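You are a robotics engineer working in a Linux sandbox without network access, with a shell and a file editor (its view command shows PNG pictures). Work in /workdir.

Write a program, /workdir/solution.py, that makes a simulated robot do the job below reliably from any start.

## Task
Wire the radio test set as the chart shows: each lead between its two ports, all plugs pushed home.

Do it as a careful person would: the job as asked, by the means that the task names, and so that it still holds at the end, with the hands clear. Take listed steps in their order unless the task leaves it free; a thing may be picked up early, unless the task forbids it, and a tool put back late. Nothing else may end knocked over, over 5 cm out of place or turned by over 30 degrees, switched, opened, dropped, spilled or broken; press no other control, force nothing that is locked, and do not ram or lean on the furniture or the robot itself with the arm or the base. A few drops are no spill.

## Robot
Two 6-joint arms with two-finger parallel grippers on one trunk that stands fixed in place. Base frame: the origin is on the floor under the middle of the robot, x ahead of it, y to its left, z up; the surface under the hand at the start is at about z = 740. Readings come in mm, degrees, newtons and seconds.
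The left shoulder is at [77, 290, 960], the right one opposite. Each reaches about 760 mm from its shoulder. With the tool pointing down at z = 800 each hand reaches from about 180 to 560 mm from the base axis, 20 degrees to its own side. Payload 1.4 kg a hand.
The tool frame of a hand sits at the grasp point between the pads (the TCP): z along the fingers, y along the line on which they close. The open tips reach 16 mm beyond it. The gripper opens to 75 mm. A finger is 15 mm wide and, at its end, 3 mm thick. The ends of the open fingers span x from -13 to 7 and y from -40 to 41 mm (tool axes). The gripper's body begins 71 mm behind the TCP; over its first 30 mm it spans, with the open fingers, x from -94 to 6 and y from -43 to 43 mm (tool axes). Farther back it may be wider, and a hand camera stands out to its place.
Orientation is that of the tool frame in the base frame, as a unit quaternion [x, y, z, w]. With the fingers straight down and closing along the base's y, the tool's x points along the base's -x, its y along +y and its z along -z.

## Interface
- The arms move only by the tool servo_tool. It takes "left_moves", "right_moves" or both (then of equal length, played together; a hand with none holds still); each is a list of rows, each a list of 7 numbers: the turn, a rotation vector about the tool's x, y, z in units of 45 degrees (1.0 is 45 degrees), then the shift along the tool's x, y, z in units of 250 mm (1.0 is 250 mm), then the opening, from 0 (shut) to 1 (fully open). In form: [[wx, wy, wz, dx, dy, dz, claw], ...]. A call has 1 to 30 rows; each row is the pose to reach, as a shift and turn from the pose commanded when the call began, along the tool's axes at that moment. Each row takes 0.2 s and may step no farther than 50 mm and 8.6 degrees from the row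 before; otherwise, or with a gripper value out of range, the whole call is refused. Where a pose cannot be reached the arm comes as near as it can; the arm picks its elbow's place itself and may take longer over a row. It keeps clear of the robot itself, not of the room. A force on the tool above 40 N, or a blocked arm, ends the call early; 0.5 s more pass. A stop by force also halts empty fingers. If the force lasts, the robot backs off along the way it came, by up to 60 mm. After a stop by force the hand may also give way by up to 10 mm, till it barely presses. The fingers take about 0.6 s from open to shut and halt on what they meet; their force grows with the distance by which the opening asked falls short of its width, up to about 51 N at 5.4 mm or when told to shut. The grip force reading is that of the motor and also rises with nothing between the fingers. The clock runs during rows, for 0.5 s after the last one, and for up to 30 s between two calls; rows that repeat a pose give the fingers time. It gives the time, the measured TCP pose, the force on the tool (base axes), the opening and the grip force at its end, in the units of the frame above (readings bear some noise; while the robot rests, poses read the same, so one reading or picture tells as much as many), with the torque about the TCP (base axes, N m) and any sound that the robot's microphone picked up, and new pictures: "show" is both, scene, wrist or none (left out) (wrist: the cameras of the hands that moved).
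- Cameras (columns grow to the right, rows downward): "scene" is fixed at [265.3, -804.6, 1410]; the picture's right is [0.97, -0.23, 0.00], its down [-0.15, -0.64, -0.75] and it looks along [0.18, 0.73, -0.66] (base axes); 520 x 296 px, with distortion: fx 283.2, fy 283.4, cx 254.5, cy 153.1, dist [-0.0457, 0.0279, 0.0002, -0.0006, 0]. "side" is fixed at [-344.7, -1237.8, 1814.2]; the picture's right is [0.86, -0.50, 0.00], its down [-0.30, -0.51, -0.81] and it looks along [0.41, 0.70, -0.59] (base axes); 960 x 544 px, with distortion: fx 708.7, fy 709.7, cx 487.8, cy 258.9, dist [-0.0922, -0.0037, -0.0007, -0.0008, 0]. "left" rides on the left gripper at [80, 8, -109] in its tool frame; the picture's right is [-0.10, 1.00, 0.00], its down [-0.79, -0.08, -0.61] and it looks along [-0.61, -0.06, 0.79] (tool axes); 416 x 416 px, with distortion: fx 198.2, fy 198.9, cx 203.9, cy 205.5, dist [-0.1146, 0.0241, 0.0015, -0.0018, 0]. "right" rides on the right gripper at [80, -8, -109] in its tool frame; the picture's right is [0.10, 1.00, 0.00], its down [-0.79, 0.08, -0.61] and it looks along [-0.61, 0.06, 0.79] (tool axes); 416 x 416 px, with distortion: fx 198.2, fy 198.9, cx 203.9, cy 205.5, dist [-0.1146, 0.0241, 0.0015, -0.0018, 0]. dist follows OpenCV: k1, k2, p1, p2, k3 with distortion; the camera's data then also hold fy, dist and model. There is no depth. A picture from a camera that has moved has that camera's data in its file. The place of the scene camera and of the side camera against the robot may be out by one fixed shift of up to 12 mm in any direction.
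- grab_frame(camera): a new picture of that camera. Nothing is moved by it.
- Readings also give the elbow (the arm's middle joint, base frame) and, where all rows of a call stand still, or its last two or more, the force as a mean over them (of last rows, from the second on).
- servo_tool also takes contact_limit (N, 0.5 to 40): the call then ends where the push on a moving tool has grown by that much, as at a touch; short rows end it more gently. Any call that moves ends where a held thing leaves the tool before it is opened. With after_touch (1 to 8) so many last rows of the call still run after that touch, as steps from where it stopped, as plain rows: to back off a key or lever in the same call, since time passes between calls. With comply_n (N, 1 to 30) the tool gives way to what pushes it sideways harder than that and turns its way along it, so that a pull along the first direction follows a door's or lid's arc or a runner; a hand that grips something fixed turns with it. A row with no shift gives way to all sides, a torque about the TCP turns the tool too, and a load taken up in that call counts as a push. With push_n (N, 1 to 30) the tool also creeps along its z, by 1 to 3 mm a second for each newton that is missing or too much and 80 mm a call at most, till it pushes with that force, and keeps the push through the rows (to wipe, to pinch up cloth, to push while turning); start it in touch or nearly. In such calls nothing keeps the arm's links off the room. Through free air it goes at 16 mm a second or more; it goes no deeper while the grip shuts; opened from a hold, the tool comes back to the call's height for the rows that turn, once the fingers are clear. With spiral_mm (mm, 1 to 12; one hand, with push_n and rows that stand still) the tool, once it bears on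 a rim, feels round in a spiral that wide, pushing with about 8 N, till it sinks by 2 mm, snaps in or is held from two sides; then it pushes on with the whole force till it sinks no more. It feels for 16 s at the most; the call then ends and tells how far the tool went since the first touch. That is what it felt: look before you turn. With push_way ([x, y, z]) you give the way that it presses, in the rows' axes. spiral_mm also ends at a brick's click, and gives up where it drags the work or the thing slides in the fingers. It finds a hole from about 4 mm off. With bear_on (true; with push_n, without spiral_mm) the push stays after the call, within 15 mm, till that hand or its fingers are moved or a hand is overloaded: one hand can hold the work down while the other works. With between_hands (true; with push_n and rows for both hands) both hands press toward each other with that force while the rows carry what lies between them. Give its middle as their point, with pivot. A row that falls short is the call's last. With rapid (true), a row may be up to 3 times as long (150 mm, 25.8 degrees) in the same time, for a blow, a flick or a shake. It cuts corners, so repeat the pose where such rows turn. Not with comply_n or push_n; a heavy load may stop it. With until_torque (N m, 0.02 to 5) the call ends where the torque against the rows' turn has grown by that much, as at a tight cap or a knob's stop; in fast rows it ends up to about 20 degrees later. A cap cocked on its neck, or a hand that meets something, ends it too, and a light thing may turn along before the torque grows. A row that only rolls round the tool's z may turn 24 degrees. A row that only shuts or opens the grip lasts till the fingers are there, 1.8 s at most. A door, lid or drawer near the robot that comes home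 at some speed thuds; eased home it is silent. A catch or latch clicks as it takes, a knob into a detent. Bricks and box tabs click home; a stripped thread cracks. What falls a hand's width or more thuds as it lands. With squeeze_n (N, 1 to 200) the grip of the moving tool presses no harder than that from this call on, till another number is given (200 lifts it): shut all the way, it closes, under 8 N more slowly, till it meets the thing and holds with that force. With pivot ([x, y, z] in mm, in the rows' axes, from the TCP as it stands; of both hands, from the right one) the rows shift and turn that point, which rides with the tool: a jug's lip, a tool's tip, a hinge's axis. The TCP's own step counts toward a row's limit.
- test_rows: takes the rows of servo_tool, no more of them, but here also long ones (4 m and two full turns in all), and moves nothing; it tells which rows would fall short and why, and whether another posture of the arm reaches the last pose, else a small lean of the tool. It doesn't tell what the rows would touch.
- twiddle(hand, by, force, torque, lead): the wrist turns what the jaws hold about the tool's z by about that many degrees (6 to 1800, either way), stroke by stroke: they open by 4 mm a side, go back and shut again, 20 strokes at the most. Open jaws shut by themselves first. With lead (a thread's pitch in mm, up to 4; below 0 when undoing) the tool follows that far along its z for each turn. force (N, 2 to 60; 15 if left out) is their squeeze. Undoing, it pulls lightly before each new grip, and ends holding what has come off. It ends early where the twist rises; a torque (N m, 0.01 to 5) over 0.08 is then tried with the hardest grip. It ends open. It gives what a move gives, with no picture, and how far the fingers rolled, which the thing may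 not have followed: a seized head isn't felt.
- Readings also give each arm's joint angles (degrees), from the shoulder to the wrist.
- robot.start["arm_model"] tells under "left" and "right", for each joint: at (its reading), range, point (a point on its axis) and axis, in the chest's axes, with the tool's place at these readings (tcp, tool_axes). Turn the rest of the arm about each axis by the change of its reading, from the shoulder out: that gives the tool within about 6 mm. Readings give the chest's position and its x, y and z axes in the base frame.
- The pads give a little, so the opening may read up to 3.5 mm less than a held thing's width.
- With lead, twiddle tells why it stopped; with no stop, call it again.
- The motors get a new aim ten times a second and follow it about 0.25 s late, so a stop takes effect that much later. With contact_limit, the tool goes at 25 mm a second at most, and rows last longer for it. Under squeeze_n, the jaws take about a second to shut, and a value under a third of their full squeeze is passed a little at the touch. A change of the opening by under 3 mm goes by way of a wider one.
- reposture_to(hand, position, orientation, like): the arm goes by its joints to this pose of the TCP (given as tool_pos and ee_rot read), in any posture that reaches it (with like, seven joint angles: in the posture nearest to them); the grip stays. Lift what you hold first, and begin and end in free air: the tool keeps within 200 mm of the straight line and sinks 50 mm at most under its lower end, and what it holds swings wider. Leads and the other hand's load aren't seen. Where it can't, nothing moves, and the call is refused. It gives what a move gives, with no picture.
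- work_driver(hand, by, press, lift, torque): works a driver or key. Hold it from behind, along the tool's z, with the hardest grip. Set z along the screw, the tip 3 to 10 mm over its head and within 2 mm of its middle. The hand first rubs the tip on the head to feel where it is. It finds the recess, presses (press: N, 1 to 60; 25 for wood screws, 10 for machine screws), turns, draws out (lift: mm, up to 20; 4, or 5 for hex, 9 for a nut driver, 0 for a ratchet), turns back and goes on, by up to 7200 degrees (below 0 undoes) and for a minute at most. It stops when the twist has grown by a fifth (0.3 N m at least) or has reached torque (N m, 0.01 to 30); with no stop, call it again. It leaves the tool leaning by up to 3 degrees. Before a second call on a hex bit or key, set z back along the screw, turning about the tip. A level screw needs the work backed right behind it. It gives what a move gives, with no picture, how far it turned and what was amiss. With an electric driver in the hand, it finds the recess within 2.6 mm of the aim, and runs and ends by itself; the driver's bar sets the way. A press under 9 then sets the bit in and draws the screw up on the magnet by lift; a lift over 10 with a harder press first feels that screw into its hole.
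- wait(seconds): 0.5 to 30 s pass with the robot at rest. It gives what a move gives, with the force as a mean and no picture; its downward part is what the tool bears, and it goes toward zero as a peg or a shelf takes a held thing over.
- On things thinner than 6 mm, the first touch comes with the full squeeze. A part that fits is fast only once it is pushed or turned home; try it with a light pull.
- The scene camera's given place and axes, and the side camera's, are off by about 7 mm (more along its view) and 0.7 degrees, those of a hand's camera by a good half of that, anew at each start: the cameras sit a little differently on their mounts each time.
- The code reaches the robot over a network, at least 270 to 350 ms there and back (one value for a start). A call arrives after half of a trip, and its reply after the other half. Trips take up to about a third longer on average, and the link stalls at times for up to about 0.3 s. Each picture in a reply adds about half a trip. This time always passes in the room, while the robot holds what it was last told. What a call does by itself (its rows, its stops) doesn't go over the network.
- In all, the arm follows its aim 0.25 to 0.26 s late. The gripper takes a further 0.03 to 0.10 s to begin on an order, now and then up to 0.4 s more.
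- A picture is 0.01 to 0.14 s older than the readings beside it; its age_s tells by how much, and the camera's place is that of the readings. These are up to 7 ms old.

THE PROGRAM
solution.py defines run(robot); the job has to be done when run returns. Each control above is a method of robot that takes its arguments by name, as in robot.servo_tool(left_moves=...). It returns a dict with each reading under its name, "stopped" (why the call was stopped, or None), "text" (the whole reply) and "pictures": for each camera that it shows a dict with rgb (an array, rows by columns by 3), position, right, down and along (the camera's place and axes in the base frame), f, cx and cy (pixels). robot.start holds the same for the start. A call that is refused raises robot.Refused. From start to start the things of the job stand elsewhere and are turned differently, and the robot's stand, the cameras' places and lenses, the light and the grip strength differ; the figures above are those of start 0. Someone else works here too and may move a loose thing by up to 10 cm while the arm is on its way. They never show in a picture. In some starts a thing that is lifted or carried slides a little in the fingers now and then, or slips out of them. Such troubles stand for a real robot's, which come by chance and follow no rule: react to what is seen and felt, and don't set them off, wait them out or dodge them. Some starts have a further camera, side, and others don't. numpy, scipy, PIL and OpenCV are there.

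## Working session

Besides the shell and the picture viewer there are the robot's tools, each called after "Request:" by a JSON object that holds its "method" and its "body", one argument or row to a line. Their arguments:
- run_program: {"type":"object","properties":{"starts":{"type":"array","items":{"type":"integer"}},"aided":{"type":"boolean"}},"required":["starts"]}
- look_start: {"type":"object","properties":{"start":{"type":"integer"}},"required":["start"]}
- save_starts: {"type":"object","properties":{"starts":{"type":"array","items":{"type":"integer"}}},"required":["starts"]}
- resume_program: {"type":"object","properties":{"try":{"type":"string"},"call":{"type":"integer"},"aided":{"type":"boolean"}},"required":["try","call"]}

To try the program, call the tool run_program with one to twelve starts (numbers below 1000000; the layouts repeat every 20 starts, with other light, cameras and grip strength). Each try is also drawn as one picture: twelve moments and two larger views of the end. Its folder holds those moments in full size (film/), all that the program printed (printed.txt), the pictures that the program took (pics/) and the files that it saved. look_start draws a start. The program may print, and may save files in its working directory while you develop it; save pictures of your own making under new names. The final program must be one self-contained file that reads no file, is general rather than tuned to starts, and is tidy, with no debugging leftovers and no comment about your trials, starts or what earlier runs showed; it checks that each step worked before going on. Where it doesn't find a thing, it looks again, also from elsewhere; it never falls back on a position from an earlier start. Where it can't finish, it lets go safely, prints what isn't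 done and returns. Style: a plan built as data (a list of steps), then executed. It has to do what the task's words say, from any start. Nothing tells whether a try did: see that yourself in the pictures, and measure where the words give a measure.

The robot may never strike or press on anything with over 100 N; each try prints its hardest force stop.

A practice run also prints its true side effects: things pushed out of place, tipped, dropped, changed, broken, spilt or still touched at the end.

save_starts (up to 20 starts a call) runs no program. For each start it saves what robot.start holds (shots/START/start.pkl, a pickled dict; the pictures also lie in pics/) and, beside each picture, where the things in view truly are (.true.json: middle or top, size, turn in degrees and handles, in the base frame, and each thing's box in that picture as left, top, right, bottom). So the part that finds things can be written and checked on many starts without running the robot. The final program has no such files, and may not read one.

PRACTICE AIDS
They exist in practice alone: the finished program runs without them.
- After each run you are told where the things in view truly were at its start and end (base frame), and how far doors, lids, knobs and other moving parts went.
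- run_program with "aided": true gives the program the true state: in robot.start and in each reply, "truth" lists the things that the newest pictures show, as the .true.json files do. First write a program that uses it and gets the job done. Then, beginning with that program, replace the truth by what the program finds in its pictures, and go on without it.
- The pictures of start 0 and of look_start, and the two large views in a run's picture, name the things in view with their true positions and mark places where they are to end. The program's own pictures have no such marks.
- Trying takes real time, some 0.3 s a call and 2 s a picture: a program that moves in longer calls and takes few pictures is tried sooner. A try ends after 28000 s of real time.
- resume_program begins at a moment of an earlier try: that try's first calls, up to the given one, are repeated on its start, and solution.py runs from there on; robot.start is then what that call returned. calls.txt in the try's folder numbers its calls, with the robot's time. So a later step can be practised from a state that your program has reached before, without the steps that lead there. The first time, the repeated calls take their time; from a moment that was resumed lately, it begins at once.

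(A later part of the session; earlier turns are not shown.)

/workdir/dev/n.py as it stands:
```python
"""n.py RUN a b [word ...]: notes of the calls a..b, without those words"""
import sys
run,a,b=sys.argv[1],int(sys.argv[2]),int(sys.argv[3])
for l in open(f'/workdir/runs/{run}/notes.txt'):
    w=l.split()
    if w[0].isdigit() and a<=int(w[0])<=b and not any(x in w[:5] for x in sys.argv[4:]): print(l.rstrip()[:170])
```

View /workdir/v/c1.png

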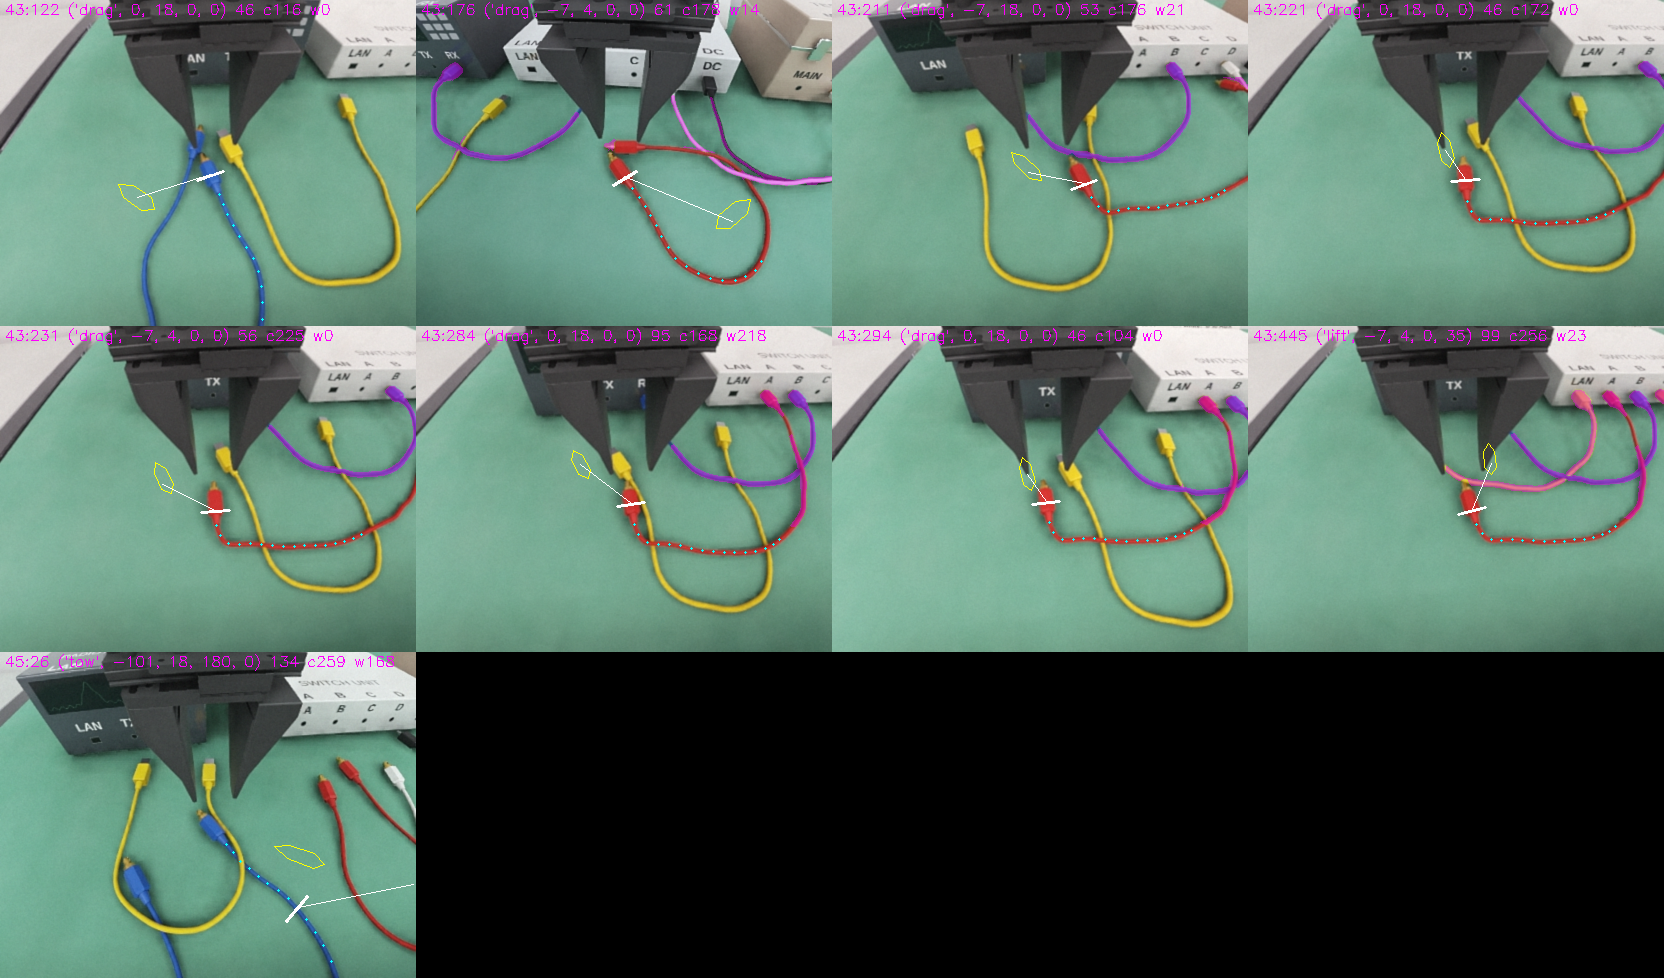

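Request:
{"method": "run_program", "body": {
  "starts": [61,63,64,65,69,70,71,73,74,75,77,78]
}}

```text
start 61: the program ran to its end; ended at 868 s after 302 calls; force stops 0; side effects: none; picture: runs/024_start61/film.png
truly, at the start (base frame, mm): yellow lead middle [329.0, 158.0, 743.0]; yellow plug middle [429.0, 225.0, 747.0], turned -77.0 degrees; yellow plug middle [448.0, 142.0, 747.0], turned -77.0 degrees; red lead middle [285.0, -43.0, 743.0]; red plug middle [377.0, 29.0, 747.0], turned -77.0 degrees; red plug middle [403.0, -54.0, 747.0], turned -74.0 degrees; blue lead middle [358.0, 511.0, 743.0]; blue plug middle [473.0, 486.0, 747.0], turned -123.0 degrees; blue plug middle [426.0, 414.0, 747.0], turned -123.0 degrees; orange lead middle [335.0, -432.0, 743.0]; orange plug middle [409.0, -340.0, 747.0], turned -60.0 degrees; orange plug middle [451.0, -415.0, 747.0], turned -60.0 degrees; white lead middle [271.0, -63.0, 744.0]; white plug middle [378.0, -10.0, 747.0], turned -82.0 degrees; white plug middle [382.0, -97.0, 747.0], turned -87.0 degrees; black lead middle [267.0, -236.0, 743.0]
truly, at the end (base frame, mm): yellow lead middle [373.0, 267.0, 755.0]; yellow plug middle [468.0, 395.0, 770.0], turned -90.0 degrees; yellow plug middle [468.0, 150.0, 770.0], turned -90.0 degrees; red lead middle [372.0, 222.0, 754.0]; red plug middle [465.0, 339.0, 770.0], turned -87.0 degrees; red plug middle [465.0, 98.0, 770.0], turned -90.0 degrees; blue lead middle [372.0, 168.0, 754.0]; blue plug middle [465.0, 285.0, 770.0], turned -89.0 degrees; blue plug middle [465.0, 46.0, 770.0], turned -90.0 degrees; orange lead middle [379.0, -140.0, 755.0]; orange plug middle [465.0, -6.0, 770.0], turned -89.0 degrees; orange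 plug middle [464.0, -245.0, 771.0], turned -91.0 degrees; white lead middle [373.0, -169.0, 755.0]; white plug middle [465.0, -58.0, 770.0], turned -89.0 degrees; white plug middle [465.0, -300.0, 770.0], turned -91.0 degrees; black lead middle [373.0, -232.0, 753.0]
All six leads are plugged in.
calls 302 pics 80 real 1135 in calls 969

start 63: the program ran to its end; ended at 2233 s after 727 calls; force stops 0; side effects: none; picture: runs/024_start63/film.png
truly, at the start (base frame, mm): yellow lead middle [317.0, 103.0, 743.0]; yellow plug middle [436.0, 119.0, 747.0], turned -103.0 degrees; yellow plug middle [416.0, 35.0, 747.0], turned -103.0 degrees; red lead middle [290.0, -37.0, 744.0]; red plug middle [418.0, 0.0, 747.0], turned -91.0 degrees; red plug middle [380.0, -96.0, 747.0], turned -93.0 degrees; blue lead middle [262.0, 232.0, 743.0]; blue plug middle [379.0, 244.0, 747.0], turned -106.0 degrees; blue plug middle [356.0, 161.0, 747.0], turned -106.0 degrees; orange lead middle [254.0, -545.0, 743.0]; orange plug middle [330.0, -455.0, 747.0], turned -61.0 degrees; orange plug middle [371.0, -531.0, 747.0], turned -61.0 degrees; white lead middle [272.0, -141.0, 744.0]; white plug middle [387.0, -156.0, 747.0], turned -118.0 degrees; white plug middle [349.0, -232.0, 747.0], turned -120.0 degrees; black lead middle [324.0, -392.0, 743.0]
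truly, at the end (base frame, mm): yellow lead middle [396.0, 32.0, 747.0]; yellow plug middle [540.0, 48.0, 747.0], turned -113.0 degrees; yellow plug middle [397.0, -115.0, 748.0], turned -117.0 degrees; red lead middle [384.0, 60.0, 768.0]; red plug middle [465.0, -52.0, 770.0], turned -91.0 degrees; red plug middle [465.0, 189.0, 770.0], turned -86.0 degrees; blue lead middle [393.0, 17.0, 763.0]; blue plug middle [465.0, -104.0, 770.0], turned -91.0 degrees; blue plug middle [465.0, 134.0, 770.0], turned -88.0 degrees; orange lead middle [270.0, -524.0, 743.0]; orange plug middle [371.0, -437.0, 747.0], turned -66.0 degrees; orange plug middle [371.0, -531.0, 747.0], turned -61.0 degrees; white lead middle [371.0, -323.0, 756.0]; white plug middle [465.0, -208.0, 770.0], turned -90.0 degrees; white plug middle [465.0, -450.0, 769.0], turned -92.0 degrees; black lead middle [373.0, -384.0, 753.0]
Not done: the yellow lead is not in the analyser's port LAN.
Not done: the yellow lead is not in the switch's port LAN.
Not done: the orange lead is not in the switch's port C.
Not done: the orange lead is not in the chamber's port MAIN.
calls 727 pics 195 real 2660 in calls 2228

start 64: the program ran to its end; ended at 847 s after 292 calls; force stops 0; side effects: none; picture: runs/024_start64/film.png
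truly, at the start (base frame, mm): yellow lead middle [282.0, 60.0, 743.0]; yellow plug middle [371.0, 141.0, 747.0], turned -69.0 degrees; yellow plug middle [402.0, 61.0, 747.0], turned -69.0 degrees; red lead middle [304.0, -68.0, 743.0]; red plug middle [415.0, -28.0, 747.0], turned -92.0 degrees; red plug middle [412.0, -114.0, 747.0], turned -92.0 degrees; blue lead middle [274.0, 241.0, 743.0]; blue plug middle [381.0, 291.0, 747.0], turned -86.0 degrees; blue plug middle [386.0, 205.0, 747.0], turned -86.0 degrees; orange lead middle [252.0, -487.0, 743.0]; orange plug middle [366.0, -460.0, 747.0], turned -98.0 degrees; orange plug middle [354.0, -545.0, 747.0], turned -98.0 degrees; white lead middle [302.0, -258.0, 743.0]; white plug middle [385.0, -177.0, 747.0], turned -66.0 degrees; white plug middle [421.0, -255.0, 747.0], turned -66.0 degrees; black lead middle [278.0, -408.0, 744.0]
truly, at the end (base frame, mm): yellow lead middle [373.0, 121.0, 753.0]; yellow plug middle [468.0, 245.0, 770.0], turned -90.0 degrees; yellow plug middle [467.0, 0.0, 770.0], turned -90.0 degrees; red lead middle [370.0, 63.0, 756.0]; red plug middle [465.0, 188.0, 770.0], turned -84.0 degrees; red plug middle [465.0, -51.0, 771.0], turned -94.0 degrees; blue lead middle [413.0, 57.0, 769.0]; blue plug middle [465.0, 135.0, 770.0], turned -93.0 degrees; blue plug middle [465.0, -103.0, 770.0], turned -95.0 degrees; orange lead middle [374.0, -281.0, 754.0]; orange plug middle [464.0, -157.0, 770.0], turned -87.0 degrees; orange plug middle [465.0, -395.0, 770.0], turned -90.0 degrees; white lead middle [378.0, -331.0, 754.0]; white plug middle [465.0, -208.0, 770.0], turned -89.0 degrees; white plug middle [465.0, -450.0, 769.0], turned -90.0 degrees; black lead middle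 [381.0, -368.0, 752.0]
All six leads are plugged in.
calls 292 pics 77 real 995 in calls 852

start 65: the program ran to its end; ended at 1810 s after 593 calls; force stops 0; side effects: none; picture: runs/024_start65/film.png
truly, at the start (base frame, mm): yellow lead middle [315.0, 184.0, 747.0]; yellow plug middle [430.0, 227.0, 747.0], turned -97.0 degrees; yellow plug middle [419.0, 142.0, 747.0], turned -97.0 degrees; red lead middle [290.0, -15.0, 743.0]; red plug middle [392.0, 43.0, 747.0], turned -82.0 degrees; red plug middle [404.0, -42.0, 747.0], turned -82.0 degrees; blue lead middle [231.0, 128.0, 743.0]; blue plug middle [301.0, 223.0, 747.0], turned -58.0 degrees; blue plug middle [347.0, 150.0, 747.0], turned -58.0 degrees; orange lead middle [339.0, -477.0, 743.0]; orange plug middle [435.0, -408.0, 747.0], turned -75.0 degrees; orange plug middle [456.0, -491.0, 747.0], turned -75.0 degrees; white lead middle [272.0, -128.0, 743.0]; white plug middle [387.0, -104.0, 747.0], turned -99.0 degrees; white plug middle [373.0, -189.0, 747.0], turned -99.0 degrees; black lead middle [353.0, -253.0, 743.0]
truly, at the end (base frame, mm): yellow lead middle [381.0, 159.0, 762.0]; yellow plug middle [468.0, 295.0, 770.0], turned 90.0 degrees; yellow plug middle [467.0, 49.0, 770.0], turned -88.0 degrees; red lead middle [372.0, 116.0, 753.0]; red plug middle [464.0, 240.0, 770.0], turned -90.0 degrees; red plug middle [465.0, -2.0, 770.0], turned -91.0 degrees; blue lead middle [379.0, 50.0, 753.0]; blue plug middle [465.0, 184.0, 770.0], turned -88.0 degrees; blue plug middle [465.0, -54.0, 771.0], turned -88.0 degrees; orange lead middle [371.0, -226.0, 754.0]; orange plug middle [465.0, -106.0, 770.0], turned -90.0 degrees; orange plug middle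 [465.0, -345.0, 770.0], turned -90.0 degrees; white lead middle [372.0, -280.0, 754.0]; white plug middle [465.0, -158.0, 770.0], turned -90.0 degrees; white plug middle [465.0, -400.0, 770.0], turned -90.0 degrees; black lead middle [373.0, -332.0, 753.0]
All six leads are plugged in.
calls 593 pics 166 real 2270 in calls 1863

start 69: the program ran to its end; ended at 1052 s after 335 calls; force stops 0; side effects: none; picture: runs/024_start69/film.png
truly, at the start (base frame, mm): yellow lead middle [308.0, 111.0, 743.0]; yellow plug middle [424.0, 141.0, 747.0], turned -96.0 degrees; yellow plug middle [414.0, 56.0, 747.0], turned -96.0 degrees; red lead middle [306.0, -84.0, 743.0]; red plug middle [397.0, -10.0, 747.0], turned -72.0 degrees; red plug middle [423.0, -92.0, 747.0], turned -72.0 degrees; blue lead middle [363.0, 206.0, 743.0]; blue plug middle [444.0, 278.0, 747.0], turned -60.0 degrees; blue plug middle [486.0, 203.0, 747.0], turned -60.0 degrees; orange lead middle [391.0, -548.0, 743.0]; orange plug middle [501.0, -508.0, 747.0], turned -92.0 degrees; orange plug middle [499.0, -594.0, 747.0], turned -91.0 degrees; white lead middle [364.0, -164.0, 743.0]; white plug middle [486.0, -132.0, 747.0], turned -114.0 degrees; white plug middle [451.0, -211.0, 747.0], turned -114.0 degrees; black lead middle [344.0, -384.0, 743.0]
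truly, at the end (base frame, mm): yellow lead middle [423.0, 121.0, 754.0]; yellow plug middle [518.0, 245.0, 770.0], turned -90.0 degrees; yellow plug middle [517.0, 0.0, 770.0], turned -90.0 degrees; red lead middle [422.0, 70.0, 756.0]; red plug middle [515.0, 190.0, 770.0], turned -90.0 degrees; red plug middle [515.0, -52.0, 770.0], turned -90.0 degrees; blue lead middle [422.0, 21.0, 754.0]; blue plug middle [515.0, 135.0, 770.0], turned -89.0 degrees; blue plug middle [515.0, -104.0, 770.0], turned -91.0 degrees; orange lead middle [421.0, -276.0, 754.0]; orange plug middle [515.0, -156.0, 770.0], turned -90.0 degrees; orange plug middle [514.0, -395.0, 769.0], turned -90.0 degrees; white lead middle [423.0, -325.0, 754.0]; white plug middle [515.0, -208.0, 770.0], turned -90.0 degrees; white plug middle [515.0, -450.0, 770.0], turned -90.0 degrees; black lead middle [436.0, -372.0, 758.0]
All six leads are plugged in.
calls 335 pics 85 real 1260 in calls 1004

start 70: the program ran to its end; ended at 1260 s after 437 calls; force stops 1, the hardest at 40 N; side effects: none; picture: runs/024_start70/film.png
truly, at the start (base frame, mm): yellow lead middle [376.0, 139.0, 743.0]; yellow plug middle [477.0, 202.0, 747.0], turned -79.0 degrees; yellow plug middle [494.0, 118.0, 747.0], turned -79.0 degrees; red lead middle [361.0, -44.0, 743.0]; red plug middle [453.0, 12.0, 747.0], turned -69.0 degrees; red plug middle [484.0, -68.0, 747.0], turned -69.0 degrees; blue lead middle [261.0, 136.0, 744.0]; blue plug middle [331.0, 232.0, 747.0], turned -57.0 degrees; blue plug middle [377.0, 157.0, 747.0], turned -58.0 degrees; orange lead middle [316.0, -461.0, 743.0]; orange plug middle [430.0, -431.0, 747.0], turned -97.0 degrees; orange plug middle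 [420.0, -517.0, 747.0], turned -97.0 degrees; white lead middle [310.0, -140.0, 743.0]; white plug middle [423.0, -107.0, 747.0], turned -96.0 degrees; white plug middle [415.0, -193.0, 747.0], turned -96.0 degrees; black lead middle [307.0, -340.0, 743.0]
truly, at the end (base frame, mm): yellow lead middle [423.0, 172.0, 753.0]; yellow plug middle [517.0, 295.0, 770.0], turned -90.0 degrees; yellow plug middle [517.0, 50.0, 770.0], turned -91.0 degrees; red lead middle [422.0, 123.0, 754.0]; red plug middle [515.0, 239.0, 770.0], turned -88.0 degrees; red plug middle [515.0, -2.0, 770.0], turned -91.0 degrees; blue lead middle [422.0, 59.0, 755.0]; blue plug middle [515.0, 185.0, 770.0], turned -89.0 degrees; blue plug middle [515.0, -54.0, 770.0], turned -90.0 degrees; orange lead middle [421.0, -222.0, 756.0]; orange plug middle [515.0, -107.0, 770.0], turned -88.0 degrees; orange plug middle [515.0, -345.0, 770.0], turned -90.0 degrees; white lead middle [421.0, -279.0, 754.0]; white plug middle [515.0, -159.0, 770.0], turned -88.0 degrees; white plug middle [515.0, -400.0, 770.0], turned -92.0 degrees; black lead middle [425.0, -331.0, 755.0]
All six leads are plugged in.
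calls 437 pics 107 real 1620 in calls 1410

start 71: the program ran to its end; ended at 934 s after 314 calls; force stops 1, the hardest at 40 N; side effects: none; picture: runs/024_start71/film.png
truly, at the start (base frame, mm): yellow lead middle [352.0, -20.0, 745.0]; yellow plug middle [444.0, 57.0, 747.0], turned -71.0 degrees; yellow plug middle [473.0, -26.0, 747.0], turned -73.0 degrees; red lead middle [333.0, -41.0, 745.0]; red plug middle [456.0, 7.0, 747.0], turned -83.0 degrees; red plug middle [429.0, -78.0, 747.0], turned -84.0 degrees; blue lead middle [370.0, 277.0, 743.0]; blue plug middle [478.0, 324.0, 747.0], turned -88.0 degrees; blue plug middle [481.0, 238.0, 747.0], turned -88.0 degrees; orange lead middle [314.0, -441.0, 743.0]; orange plug middle [431.0, -426.0, 747.0], turned -104.0 degrees; orange plug middle [410.0, -509.0, 747.0], turned -104.0 degrees; white lead middle [319.0, -123.0, 743.0]; white plug middle [437.0, -127.0, 747.0], turned -113.0 degrees; white plug middle [403.0, -206.0, 747.0], turned -114.0 degrees; black lead middle [340.0, -318.0, 743.0]
truly, at the end (base frame, mm): yellow lead middle [422.0, 174.0, 754.0]; yellow plug middle [517.0, 295.0, 770.0], turned -90.0 degrees; yellow plug middle [517.0, 50.0, 770.0], turned -91.0 degrees; red lead middle [427.0, 130.0, 755.0]; red plug middle [515.0, 240.0, 770.0], turned -90.0 degrees; red plug middle [515.0, -2.0, 770.0], turned -90.0 degrees; blue lead middle [437.0, 85.0, 756.0]; blue plug middle [515.0, 184.0, 770.0], turned -88.0 degrees; blue plug middle [515.0, -53.0, 770.0], turned -93.0 degrees; orange lead middle [428.0, -246.0, 758.0]; orange plug middle [515.0, -106.0, 770.0], turned -89.0 degrees; orange plug middle [515.0, -346.0, 770.0],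 turned -87.0 degrees; white lead middle [422.0, -279.0, 754.0]; white plug middle [515.0, -158.0, 770.0], turned -90.0 degrees; white plug middle [515.0, -400.0, 770.0], turned -91.0 degrees; black lead middle [428.0, -315.0, 755.0]
All six leads are plugged in.
calls 314 pics 87 real 1133 in calls 944

start 73: the program ran to its end; ended at 869 s after 297 calls; force stops 0; side effects: none; picture: runs/024_start73/film.png
truly, at the start (base frame, mm): yellow lead middle [297.0, 270.0, 743.0]; yellow plug middle [417.0, 280.0, 747.0], turned -106.0 degrees; yellow plug middle [393.0, 197.0, 747.0], turned -106.0 degrees; red lead middle [258.0, 126.0, 743.0]; red plug middle [378.0, 137.0, 747.0], turned -104.0 degrees; red plug middle [351.0, 60.0, 747.0], turned -105.0 degrees; blue lead middle [280.0, 405.0, 743.0]; blue plug middle [397.0, 418.0, 747.0], turned -105.0 degrees; blue plug middle [374.0, 335.0, 747.0], turned -105.0 degrees; orange lead middle [279.0, -220.0, 743.0]; orange plug middle [395.0, -201.0, 747.0], turned -102.0 degrees; orange plug middle [376.0, -286.0, 747.0], turned -102.0 degrees; white lead middle [276.0, 10.0, 743.0]; white plug middle [394.0, 1.0, 747.0], turned -118.0 degrees; white plug middle [354.0, -75.0, 747.0], turned -116.0 degrees; black lead middle [344.0, -111.0, 743.0]
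truly, at the end (base frame, mm): yellow lead middle [373.0, 273.0, 754.0]; yellow plug middle [468.0, 395.0, 770.0], turned -90.0 degrees; yellow plug middle [468.0, 150.0, 770.0], turned -90.0 degrees; red lead middle [373.0, 211.0, 757.0]; red plug middle [465.0, 340.0, 770.0], turned -90.0 degrees; red plug middle [465.0, 98.0, 770.0], turned -90.0 degrees; blue lead middle [373.0, 177.0, 756.0]; blue plug middle [465.0, 285.0, 770.0], turned -91.0 degrees; blue plug middle [465.0, 47.0, 770.0], turned -93.0 degrees; orange lead middle [377.0, -143.0, 757.0]; orange plug middle [465.0, -6.0, 770.0], turned -90.0 degrees; orange plug middle [465.0, -245.0, 770.0], turned -90.0 degrees; white lead middle [373.0, -176.0, 754.0]; white plug middle [465.0, -58.0, 770.0], turned -89.0 degrees; white plug middle [465.0, -300.0, 770.0], turned -91.0 degrees; black lead middle [377.0, -218.0, 756.0]
All six leads are plugged in.
calls 297 pics 84 real 1061 in calls 867

start 74: the program ran to its end; ended at 659 s after 228 calls; force stops 0; side effects: none; picture: runs/024_start74/film.png
truly, at the start (base frame, mm): yellow lead middle [308.0, 149.0, 744.0]; yellow plug middle [410.0, 218.0, 747.0], turned -76.0 degrees; yellow plug middle [424.0, 133.0, 747.0], turned -78.0 degrees; red lead middle [288.0, 84.0, 743.0]; red plug middle [406.0, 93.0, 747.0], turned -105.0 degrees; red plug middle [380.0, 11.0, 747.0], turned -108.0 degrees; blue lead middle [284.0, 362.0, 743.0]; blue plug middle [393.0, 404.0, 747.0], turned -91.0 degrees; blue plug middle [393.0, 318.0, 747.0], turned -91.0 degrees; orange lead middle [370.0, -515.0, 743.0]; orange plug middle [443.0, -423.0, 747.0], turned -59.0 degrees; orange plug middle [487.0, -497.0, 747.0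], turned -59.0 degrees; white lead middle [283.0, -66.0, 743.0]; white plug middle [398.0, -92.0, 747.0], turned -125.0 degrees; white plug middle [349.0, -163.0, 747.0], turned -125.0 degrees; black lead middle [297.0, -335.0, 743.0]
truly, at the end (base frame, mm): yellow lead middle [378.0, 206.0, 756.0]; yellow plug middle [467.0, 345.0, 770.0], turned -89.0 degrees; yellow plug middle [467.0, 100.0, 770.0], turned -90.0 degrees; red lead middle [373.0, 175.0, 754.0]; red plug middle [465.0, 290.0, 770.0], turned -89.0 degrees; red plug middle [465.0, 48.0, 770.0], turned -90.0 degrees; blue lead middle [374.0, 126.0, 757.0]; blue plug middle [465.0, 235.0, 770.0], turned -90.0 degrees; blue plug middle [465.0, -4.0, 770.0], turned -90.0 degrees; orange lead middle [372.0, -176.0, 753.0]; orange plug middle [465.0, -56.0, 770.0], turned -90.0 degrees; orange plug middle [465.0, -295.0, 770.0], turned -90.0 degrees; white lead middle [372.0, -229.0, 756.0]; white plug middle [465.0, -108.0, 770.0], turned -90.0 degrees; white plug middle [465.0, -350.0, 770.0], turned -90.0 degrees; black lead middle [373.0, -283.0, 754.0]
All six leads are plugged in.
calls 228 pics 61 real 822 in calls 673

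start 75: the program ran to its end; ended at 1019 s after 325 calls; force stops 0; side effects: none; picture: runs/024_start75/film.png
truly, at the start (base frame, mm): yellow lead middle [375.0, 143.0, 743.0]; yellow plug middle [495.0, 139.0, 747.0], turned -113.0 degrees; yellow plug middle [461.0, 60.0, 747.0], turned -111.0 degrees; red lead middle [331.0, -133.0, 743.0]; red plug middle [408.0, -44.0, 747.0], turned -62.0 degrees; red plug middle [448.0, -120.0, 747.0], turned -62.0 degrees; blue lead middle [322.0, 161.0, 745.0]; blue plug middle [433.0, 201.0, 747.0], turned -87.0 degrees; blue plug middle [431.0, 123.0, 747.0], turned -90.0 degrees; orange lead middle [305.0, -515.0, 743.0]; orange plug middle [415.0, -475.0, 747.0], turned -91.0 degrees; orange plug middle [413.0, -561.0, 747.0], turned -91.0 degrees; white lead middle [381.0, -264.0, 744.0]; white plug middle [479.0, -201.0, 747.0], turned -77.0 degrees; white plug middle [498.0, -284.0, 747.0], turned -80.0 degrees; black lead middle [365.0, -351.0, 744.0]
truly, at the end (base frame, mm): yellow lead middle [423.0, 73.0, 754.0]; yellow plug middle [517.0, 194.0, 770.0], turned -89.0 degrees; yellow plug middle [517.0, -50.0, 770.0], turned -90.0 degrees; red lead middle [422.0, 21.0, 755.0]; red plug middle [515.0, 140.0, 770.0], turned -90.0 degrees; red plug middle [515.0, -102.0, 770.0], turned -91.0 degrees; blue lead middle [443.0, -31.0, 763.0]; blue plug middle [515.0, -154.0, 770.0], turned -91.0 degrees; blue plug middle [515.0, 85.0, 770.0], turned -90.0 degrees; orange lead middle [430.0, -343.0, 754.0]; orange plug middle [515.0, -207.0, 770.0], turned -89.0 degrees; orange plug middle [515.0, -445.0, 770.0], turned -90.0 degrees; white lead middle [423.0, -372.0, 759.0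]; white plug middle [515.0, -258.0, 770.0], turned -90.0 degrees; white plug middle [515.0, -500.0, 770.0], turned -92.0 degrees; black lead middle [434.0, -427.0, 764.0]
All six leads are plugged in.
calls 325 pics 84 real 1272 in calls 989

start 77: the program ran to its end; ended at 850 s after 275 calls; force stops 0; side effects: none; picture: runs/024_start77/film.png
truly, at the start (base frame, mm): yellow lead middle [311.0, -42.0, 744.0]; yellow plug middle [397.0, 42.0, 747.0], turned -67.0 degrees; yellow plug middle [431.0, -37.0, 747.0], turned -67.0 degrees; red lead middle [266.0, -103.0, 743.0]; red plug middle [348.0, -16.0, 747.0], turned -65.0 degrees; red plug middle [382.0, -95.0, 747.0], turned -66.0 degrees; blue lead middle [242.0, 212.0, 743.0]; blue plug middle [333.0, 286.0, 747.0], turned -72.0 degrees; blue plug middle [359.0, 204.0, 747.0], turned -72.0 degrees; orange lead middle [327.0, -589.0, 743.0]; orange plug middle [417.0, -513.0, 747.0], turned -71.0 degrees; orange plug middle [444.0, -595.0, 747.0], turned -71.0 degrees; white lead middle [249.0, -197.0, 745.0]; white plug middle [357.0, -161.0, 747.0], turned -95.0 degrees; white plug middle [358.0, -251.0, 747.0], turned -96.0 degrees; black lead middle [343.0, -271.0, 743.0]
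truly, at the end (base frame, mm): yellow lead middle [377.0, 108.0, 757.0]; yellow plug middle [467.0, 244.0, 770.0], turned -89.0 degrees; yellow plug middle [467.0, 0.0, 770.0], turned -90.0 degrees; red lead middle [373.0, 71.0, 754.0]; red plug middle [465.0, 190.0, 770.0], turned -90.0 degrees; red plug middle [465.0, -52.0, 770.0], turned -90.0 degrees; blue lead middle [373.0, 26.0, 757.0]; blue plug middle [465.0, 134.0, 770.0], turned -88.0 degrees; blue plug middle [465.0, -104.0, 770.0], turned -92.0 degrees; orange lead middle [372.0, -280.0, 753.0]; orange plug middle [465.0, -156.0, 770.0], turned -89.0 degrees; orange plug middle [465.0, -395.0, 770.0], turned -90.0 degrees; white lead middle [394.0, -332.0, 758.0]; white plug middle [465.0, -208.0, 770.0], turned -89.0 degrees; white plug middle [465.0, -450.0, 770.0], turned -89.0 degrees; black lead middle [383.0, -363.0, 755.0]
All six leads are plugged in.
calls 275 pics 73 real 1054 in calls 878

start 78: the program ran to its end; ended at 643 s after 208 calls; force stops 0; side effects: none; picture: runs/024_start78/film.png
truly, at the start (base frame, mm): yellow lead middle [333.0, 99.0, 743.0]; yellow plug middle [425.0, 175.0, 747.0], turned -72.0 degrees; yellow plug middle [453.0, 93.0, 747.0], turned -72.0 degrees; red lead middle [342.0, -24.0, 743.0]; red plug middle [445.0, 33.0, 747.0], turned -83.0 degrees; red plug middle [456.0, -52.0, 747.0], turned -83.0 degrees; blue lead middle [333.0, 332.0, 743.0]; blue plug middle [447.0, 301.0, 747.0], turned -126.0 degrees; blue plug middle [396.0, 232.0, 747.0], turned -126.0 degrees; orange lead middle [264.0, -430.0, 743.0]; orange plug middle [378.0, -403.0, 747.0], turned -98.0 degrees; orange plug middle [366.0, -488.0, 747.0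], turned -98.0 degrees; white lead middle [332.0, -147.0, 743.0]; white plug middle [437.0, -94.0, 747.0], turned -84.0 degrees; white plug middle [445.0, -179.0, 747.0], turned -84.0 degrees; black lead middle [345.0, -298.0, 743.0]
truly, at the end (base frame, mm): yellow lead middle [423.0, 171.0, 753.0]; yellow plug middle [517.0, 295.0, 770.0], turned -89.0 degrees; yellow plug middle [517.0, 50.0, 770.0], turned -90.0 degrees; red lead middle [422.0, 121.0, 756.0]; red plug middle [515.0, 240.0, 770.0], turned -90.0 degrees; red plug middle [515.0, -2.0, 770.0], turned -92.0 degrees; blue lead middle [421.0, 66.0, 758.0]; blue plug middle [515.0, 185.0, 770.0], turned -90.0 degrees; blue plug middle [515.0, -54.0, 770.0], turned -91.0 degrees; orange lead middle [422.0, -230.0, 755.0]; orange plug middle [515.0, -106.0, 770.0], turned -90.0 degrees; orange plug middle [515.0, -345.0, 770.0], turned -90.0 degrees; white lead middle [422.0, -279.0, 754.0]; white plug middle [515.0, -158.0, 770.0], turned -90.0 degrees; white plug middle [515.0, -400.0, 770.0], turned -90.0 degrees; black lead middle [423.0, -327.0, 755.0]
All six leads are plugged in.
calls 208 pics 59 real 810 in calls 682
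```

```bash
cd /workdir; python dev/odd.py 024 63 | cut -c1-230
```

```text
# 024_start63 grasps 85 clears 2
white chamber AUX
  50 164s L[.88,.88] [(352,-232,-31),(392,-157,-28)] r work 0 c0 h0.88 s14.4 i0.47/-1.1 p[1.,1.2,-3.7] x x i0.49/0.3 p[-0.6,1.4,-5.4] x x i0.39/2.3 p[-0.7,1.2,-7.9] x x i0.33/3.4 p[-0.9,-2.2,-2.4] x i0.3/3.4 p[-0.7,-0.,-7.3] x x i
  96 301s L[.88,.88] [(424,-172,-21),(350,-234,-6)] r drag 0 18 0 0 c98 w0->(386,-234,-5) h0.87 s14.4
  105 323s L[.87,.86] [(424,-173,-26),(386,-233,-4)] r work 0 c0 h0.82 s14.4 i0.37/1.6 p[1.1,0.2,-3.8] SNAP
white switch D
  119 360s L[.89] [(434,-162,40)] r tow -129 18 0 0 c197 w1055->(358,-271,58) h0.0 s2.4 {DRAW OUT (293, -360, 78) 26.0 (-45, 0, 0) f[3. 0. 0.]} s2.8
  143 455s61] L[.9,('again',.01)] L[.89] [(345,-288,35)] r drag 7 4 0 0 c271 w1100->(381,-252,30) h0.89 s14.4
  152 476s L[.89] [(387,-253,9)] r work 0 c0 h0.88 s14.4 i0.28/4.0 p[2.2,0.5,0.5] SNAP
blue switch B
  184 563s.9,.9,('again',.0)] L[.91,.88] [(344,229,18),(387,241,-16)] l drag 0 18 0 0 c126 w5->(326,301,56) h0.88 s14.4
  194 598s L[.93,.91] [(387,241,-16),(327,299,43)] l work 0 c0 h0.8 s14.4 i0.47/-3.9 p[0.9,0.1,-1.1] SNAP
blue analyser RX
  211 578sL[.62,('again',.0)] L[.89,.34] [(358,98,82)] r drag 7 18 0 0 c80 w149->(376,116,6) h0.81 s14.4
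  225 690s L[.83] [(380,93,18)] l drag -41 33 0 0 c151 w483->(380,129,41) h0.69 s2.2
  236 686s L[.9,.34] [(361,127,62)] r work 0 c0 h0.83 s12.6 i0.57/-0.5 p[2.9,-0.1,-1.2] SNAP
red analyser TX
  251 768s L[.84,.8] [(366,-181,80),(322,-201,33)] r drag 0 18 0 0 c90 w0->(366,-109,7) h0.77 s14.4
  264 816s L[.82,.69] [(366,-108,50),(285,-160,93)] r drag 0 18 0 0 c104 w0->(366,-108,22) h0.79 s14.0
  276 859s L[.82,.66] [(361,-108,50),(284,-159,94)] r drag 0 48 0 0 c144 w0->(361,-108,22) h0.62 s14.2
  290 907s L[.82,.66] [(361,-104,46),(283,-158,95)] r drag -7 4 0 0 c175 w0->(361,-86,24) h0.78 s14.4
  303 955s L[.81,.67] [(352,-82,54),(282,-158,94)] r drag 0 18 0 0 c180 w0->(370,-82,20) h0.8 s14.4 {WEDGED 26.8 f[0. -0. -2.]}
  319 1007s L[.83,.64] [(366,-86,42),(281,-158,98)] r drag 0 18 0 0 c209 w0->(366,-68,26) h0.8 s14.4 {WEDGED 27.2 f[-0. -0. -2.]}
  335 1057s L[.83,.63] [(360,-73,49),(278,-157,103)] r drag 7 18 0 0 c234 w0->(360,-73,23) h0.8 s14.4
FAILED
red switch A
  346 1097s L[.81] [(276,-157,108)] r drag 0 18 180 0 c131 w0->(348,-175,60) h0.51 s14.4
  357 1138s L[.79,.79] [(344,-174,108),(366,-100,77)] r drag 0 18 180 0 c149 w0->(362,-192,98) h0.56 s14.4
  367 1176s L[.83,.78] [(366,-100,76),(349,-186,110)] r drag 0 18 180 0 c181 w0->(367,-186,98) h0.56 s14.4
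  378 1213s L[.82,.78] [(366,-100,77),(359,-179,104)] r drag 0 4 180 0 c206 w0->(377,-197,93) h0.55 s14.4
  388 1243s L[.82,.76] [(366,-100,77),(371,-194,100)] r work 0 c15 h0.46 s13.6 i0.47/-1.8 p[4.2,0.1,-0.6] SNAP
red analyser TX
  402 1069sin',.23)] L[.83,.56,.33] L[.6] [(428,-61,-1)] l tow -77 18 180 0 c260 w538->(366,-89,-6) h0.77 s1.4 {WEDGED 2.2 f[-0. -0. -0.]}
  419 1339s L[.87] [(404,-94,-27)] l work 35 c86 h0.53 s14.4 i0.54/-1.0 p[2.3,0.1,-0.4] SNAP
yellow switch LAN
  435 1392s L[.55,.55] [(422,31,-3),(402,74,-19)] l lift 7 18 0 0 c130 w140->(354,-59,-49) h0.54 s14.4
  446 1419s L[.67,.53] [(385,-64,-49),(535,49,-37)] l work 0 c1 h0.46 s14.6 i0.44/4.7 p[1.7,-1.8,-0.8] x i0.41/1.0 p[3.2,0.2,8.3] x x i0.42/0.9 p[-0.1,1.3,-1.1] x i0.34/1.1 p[1.8,-0.2,8.,] x x i0.39/-0.0 p[-2.,-1.1,-4.6] x i0.41/-
  499 1558s L[.68,.34] [(384,-60,-52),(535,49,-37)] l work 0 c36 h0.43 s14.6 i0.43/5.9 p[0.4,-1.5,-1.1] x i0.44/0.9 p[3.5,0.2,8.3] x x i0.34/1.0 p[-0.1,0.5,-3.9] x i0.44/0.1 p[-0.1,-6.6,0.6] x i0.43/0.2 p[-1.3,-2.9,-0.4] x i0.41/0
  550 1702s L[.67,.43] [(383,-56,-54),(535,49,-37)] l work 0 c55 h0.46 s14.6 i0.33/4.6 p[0.1,-0.8,-2.4] x i0.36/1.4 p[3.4,-0.3,9.2] x x i0.36/-0.2 p[-0.1,-1.6,-4.5] x i0.36/0.3 p[-0.3,-5.1,0.4] x i0.31/-0.7 p[-0.4,-0.8,-4.1] x i0.
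  600 1847s L[.67,.44] [(387,-54,-52),(535,49,-37)] l work 0 c91 h0.49 s14.6 i0.3/4.4 p[1.8,0.,2.5] x x i0.36/5.5 p[-0.2,0.1,-3.8] x i0.34/1.1 p[1.8,-0.3,6.7] x x i0.34/0.4 p[-0.5,-2.8,-3.6] x i0.33/-0.0 p[-0.2,-1.4,-4.8] x i0.33/
  652 1987s L[.65,.44] [(388,-51,-51),(535,49,-37)] l drag -7 18 0 0 c130 w50->(370,-87,-24) h0.49 s14.6
FAILED
yellow analyser LAN
FAILED
yellow switch LAN
FAILED
orange switch C
FAILED
orange chamber MAIN
FAILED
orange switch C
FAILED
inspect 10 ['whi 0.82 1.6 -1.3', 'ora 0.0 -0. 0.', 'yel 0.01 2.6 -0.6'] ["{PRESS white ('chamber', 'AUX') 14.4 [0.6 0.7 0.5] f[-1. -1. 2.]}", ' x'] ['FAILED']
yellow analyser LAN
FAILED
yellow switch LAN
FAILED
yellow analyser LAN
FAILED
orange switch C
FAILED
orange chamber MAIN
FAILED
orange switch C
FAILED
inspect 10 ['ora 0.0 0.1 -0.', 'yel 0.01 3. -0.7'] [] ['FAILED']
yellow analyser LAN
FAILED
yellow switch LAN
FAILED
yellow analyser LAN
FAILED
orange switch C
FAILED
orange chamber MAIN
FAILED
orange switch C
FAILED
inspect 10 ['ora 0.0 -0.4 0.', 'yel 0.01 3.9 -0.3'] [] ['FAILED']
yellow analyser LAN
FAILED
yellow switch LAN
FAILED
yellow analyser LAN
FAILED
orange switch C
FAILED
orange chamber MAIN
FAILED
orange switch C
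FAILED
inspect 10 ['ora 0.0 -0.2 -0.1', 'yel 0.01 3.3 -0.6'] [] ['FAILED']
yellow analyser LAN
FAILED
yellow switch LAN
FAILED
yellow analyser LAN
FAILED
orange switch C
FAILED
orange chamber MAIN
FAILED
orange switch C
FAILED
inspect 10 ['ora 0.0 0. -0.', 'yel 0.01 3.3 -0.5'] [] ['FAILED']
yellow analyser LAN
FAILED
yellow switch LAN
FAILED
yellow analyser LAN
FAILED
orange switch C
FAILED
orange chamber MAIN
FAILED
orange switch C
FAILED
inspect 10 ['ora 0.0 -0.1 -0.', 'yel 0.01 3.3 -0.5'] [] ['FAILED']
yellow analyser LAN
FAILED
yellow switch LAN
FAILED
yellow analyser LAN
FAILED
orange switch C
FAILED
orange chamber MAIN
FAILED
orange switch C
FAILED
inspect 10 ['ora 0.0 -0.2 -0.', 'yel 0.01 3.4 -0.5'] [] ['FAILED']
```

View /workdir/runs/024_start63/film.png

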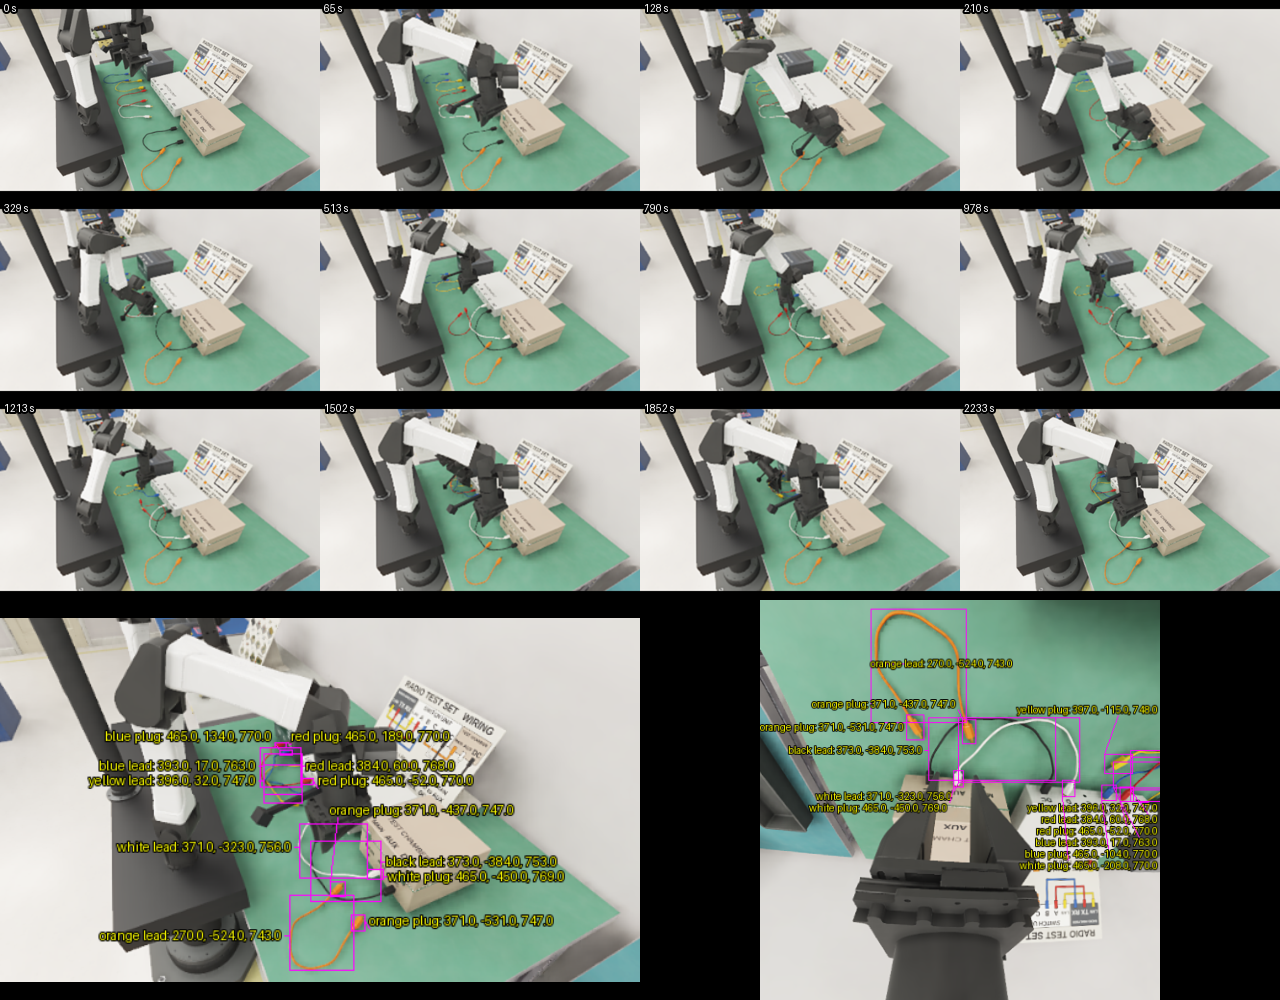

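```bash
cd /workdir; python dev/n.py 024_start63 428 500 | cut -c1-150; cat dev/multi.py
```

```text
429 1372s l ready [-3.2 0.6 4.3] f[-2. 0. 2.]
430 1375s l probe [2.3 0.1 -0.4] f[-7. 1. 4.]
431 1379s l push snap [-0.5 0.2 0.3 0.1 -0.2 -0.2] f[-8. 1. 8.]
434 1387s l locate 8 [0.55, 0.55] [(422, 31, -3), (402, 74, -19)] f[-0. 0. 1.]
435 1392s l grip left ('lift', 7, 18, 0, 0) 53 130 work 140 (354, -59, -49) f[2. -1. -1.]
436 1398s l hover 5 0.54 [1.2 -0.5 -1.8 -1.7 -0.1 -0.6] f[3. -3. -1.]
439 1404s l down [-0.7 3.8 2.6] f[2. -2. -1.]
440 1406s l down [1.4 2.4 -0.7] f[-3. 2. 1.]
441 1407s l shut 14.4 f[-3. 3. 1.]
446 1419s l locate 5 [0.67, 0.53] [(385, -64, -49), (535, 49, -37)] f[-4. 4. -0.]
446 1419s l grip left ('work', 0) 1 1 work 1 False f[-4. 4. -0.]
447 1424s l hover 6 0.46 [-0.3 -2.2 -1.7 4.1 2.7 -2.3] f[-0. -1. 1.]
449 1428s l down [1.3 0.4 2. ] f[-0. -1. 2.]
450 1429s l down [0.1 0.3 0.1] f[-0. -0. 2.]
451 1431s l shut 14.6 f[-0. -0. 2.]
452 1435s l in hand 0.44 4.7 f[-2. 2. 1.]
452 1435s l standoff 4 [-16.6 -1.8 7. ] f[-2. 2. 1.]
454 1439s l ready [-2.3 0.6 3.1] f[-2. 2. 2.]
455 1442s l probe [1.7 -1.8 -0.8] f[-6. 2. 2.]
456 1446s l push [-11.4 1.8 -5.7 1.8 2. -1.6] f[-5. 2. 2.]
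457 1449s l in hand 0.41 1.0 f[2. -2. -2.]
457 1449s l standoff 4 [-11.3 1. 0.8] f[2. -2. -2.]
461 1456s l ready [-3.8 0.8 5.5] f[2. -2. -2.]
462 1459s l probe [3.2 0.2 8.3] f[-6. 3. 4.]
463 1463s l push [-6.8 0.6 0. 0.5 0.8 -0.6] f[-7. 3. 4.]
464 1467s l push [-6.7 0.3 0.6 0.4 0.9 -0.5] f[-3. 1. 0.]
465 1470s l in hand 0.42 0.9 f[2. -2. -2.]
465 1470s l standoff 4 [-10.8 -3.6 7.1] f[2. -2. -2.]
469 1477s l ready [-4.2 2.7 2.2] f[1. -2. -2.]
470 1480s l probe [-0.1 1.3 -1.1] f[-7. 3. 4.]
471 1484s l push [-11.1 0.9 -6.6 1. 2.1 -1.2] f[-6. 2. 2.]
472 1487s l in hand 0.34 1.1 f[2. -2. -2.]
472 1487s l standoff 4 [-12.8 -4.2 6.1] f[2. -2. -2.]
476 1494s l ready [-4.3 -1. 6.2] f[2. -2. -2.]
477 1498s l probe [1.8 -0.2 8. ] f[-9. 4. 5.]
478 1502s l push [-8.6 0.6 0.9 0.6 1.4 -0.9] f[-7. 4. 4.]
479 1506s l push [-8.6 0.6 1.1 0.6 1.6 -0.7] f[-3. 0. 0.]
480 1508s l in hand 0.39 -0.0 f[2. -2. -2.]
480 1508s l standoff 4 [-10.1 -4.5 8.1] f[2. -2. -2.]
484 1515s l ready [-4.3 0.8 2.3] f[2. -2. -2.]
485 1518s l probe [-2. -1.1 -4.6] f[-7. 2. 3.]
486 1523s l push [-14.9 -1.2 -4. 1.1 2.4 -1.8] f[-7. 2. 3.]
487 1526s l in hand 0.41 -0.4 f[2. -2. -2.]
487 1526s l standoff 5 [-11.3 2.5 5.7] f[2. -2. -2.]
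489 1529s l ready [-4.3 0.1 8.3] f[2. -2. -2.]
490 1533s l probe [3.4 0.1 7.5] f[-8. 4. 4.]
491 1537s l push [-7.3 0.4 0.7 0.3 0.9 -0.8] f[-7. 4. 1.]
492 1541s l push [-7. 0.6 0.8 0.3 0.9 -0.6] f[-2. -0. 0.]
499 1563s r locate 8 [0.68, 0.34] [(384, -60, -52), (535, 49, -37)] f[-3. -2. 0.]
499 1558s l grip left ('work', 0) 0 36 work 0 False f[-2. -2. -0.]
"""multi.py PREFIX out start:call[,call..] ... [crop= s= c=]"""
import sys; sys.path.insert(0,'/workdir/dev')
from pics import *
pre,out=sys.argv[1:3]; crop=None; sc=1; cols=4; ims=[]
for a in sys.argv[3:]:
    if a.startswith('crop='): crop=list(map(int,a[5:].split(',')))
    elif a.startswith('s='): sc=float(a[2:])
    elif a.startswith('c='): cols=int(a[2:])
for a in sys.argv[3:]:
    if ':' not in a: continue
    s,ks=a.split(':'); _,log=load(f'{pre}_start{s}')
    for k in map(int,ks.split(',')):
        for n,p in log[k-1][2].get('pictures',{}).items():
            im=p['rgb'][::-1,::-1]
            if crop: im=im[crop[1]:crop[3],crop[0]:crop[2]]
            ims.append(label(cv2.resize(im,None,fx=sc,fy=sc,interpolation=cv2.INTER_CUBIC),f'{s}:{k}'))
save(ims,out,min(cols,len(ims)))
```

```bash
cd /workdir; python dev/multi.py 024 a 63:434,436,446,447,452,457,465,472 crop=70,60,350,340 s=1.5
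```

```text
(no output)
```

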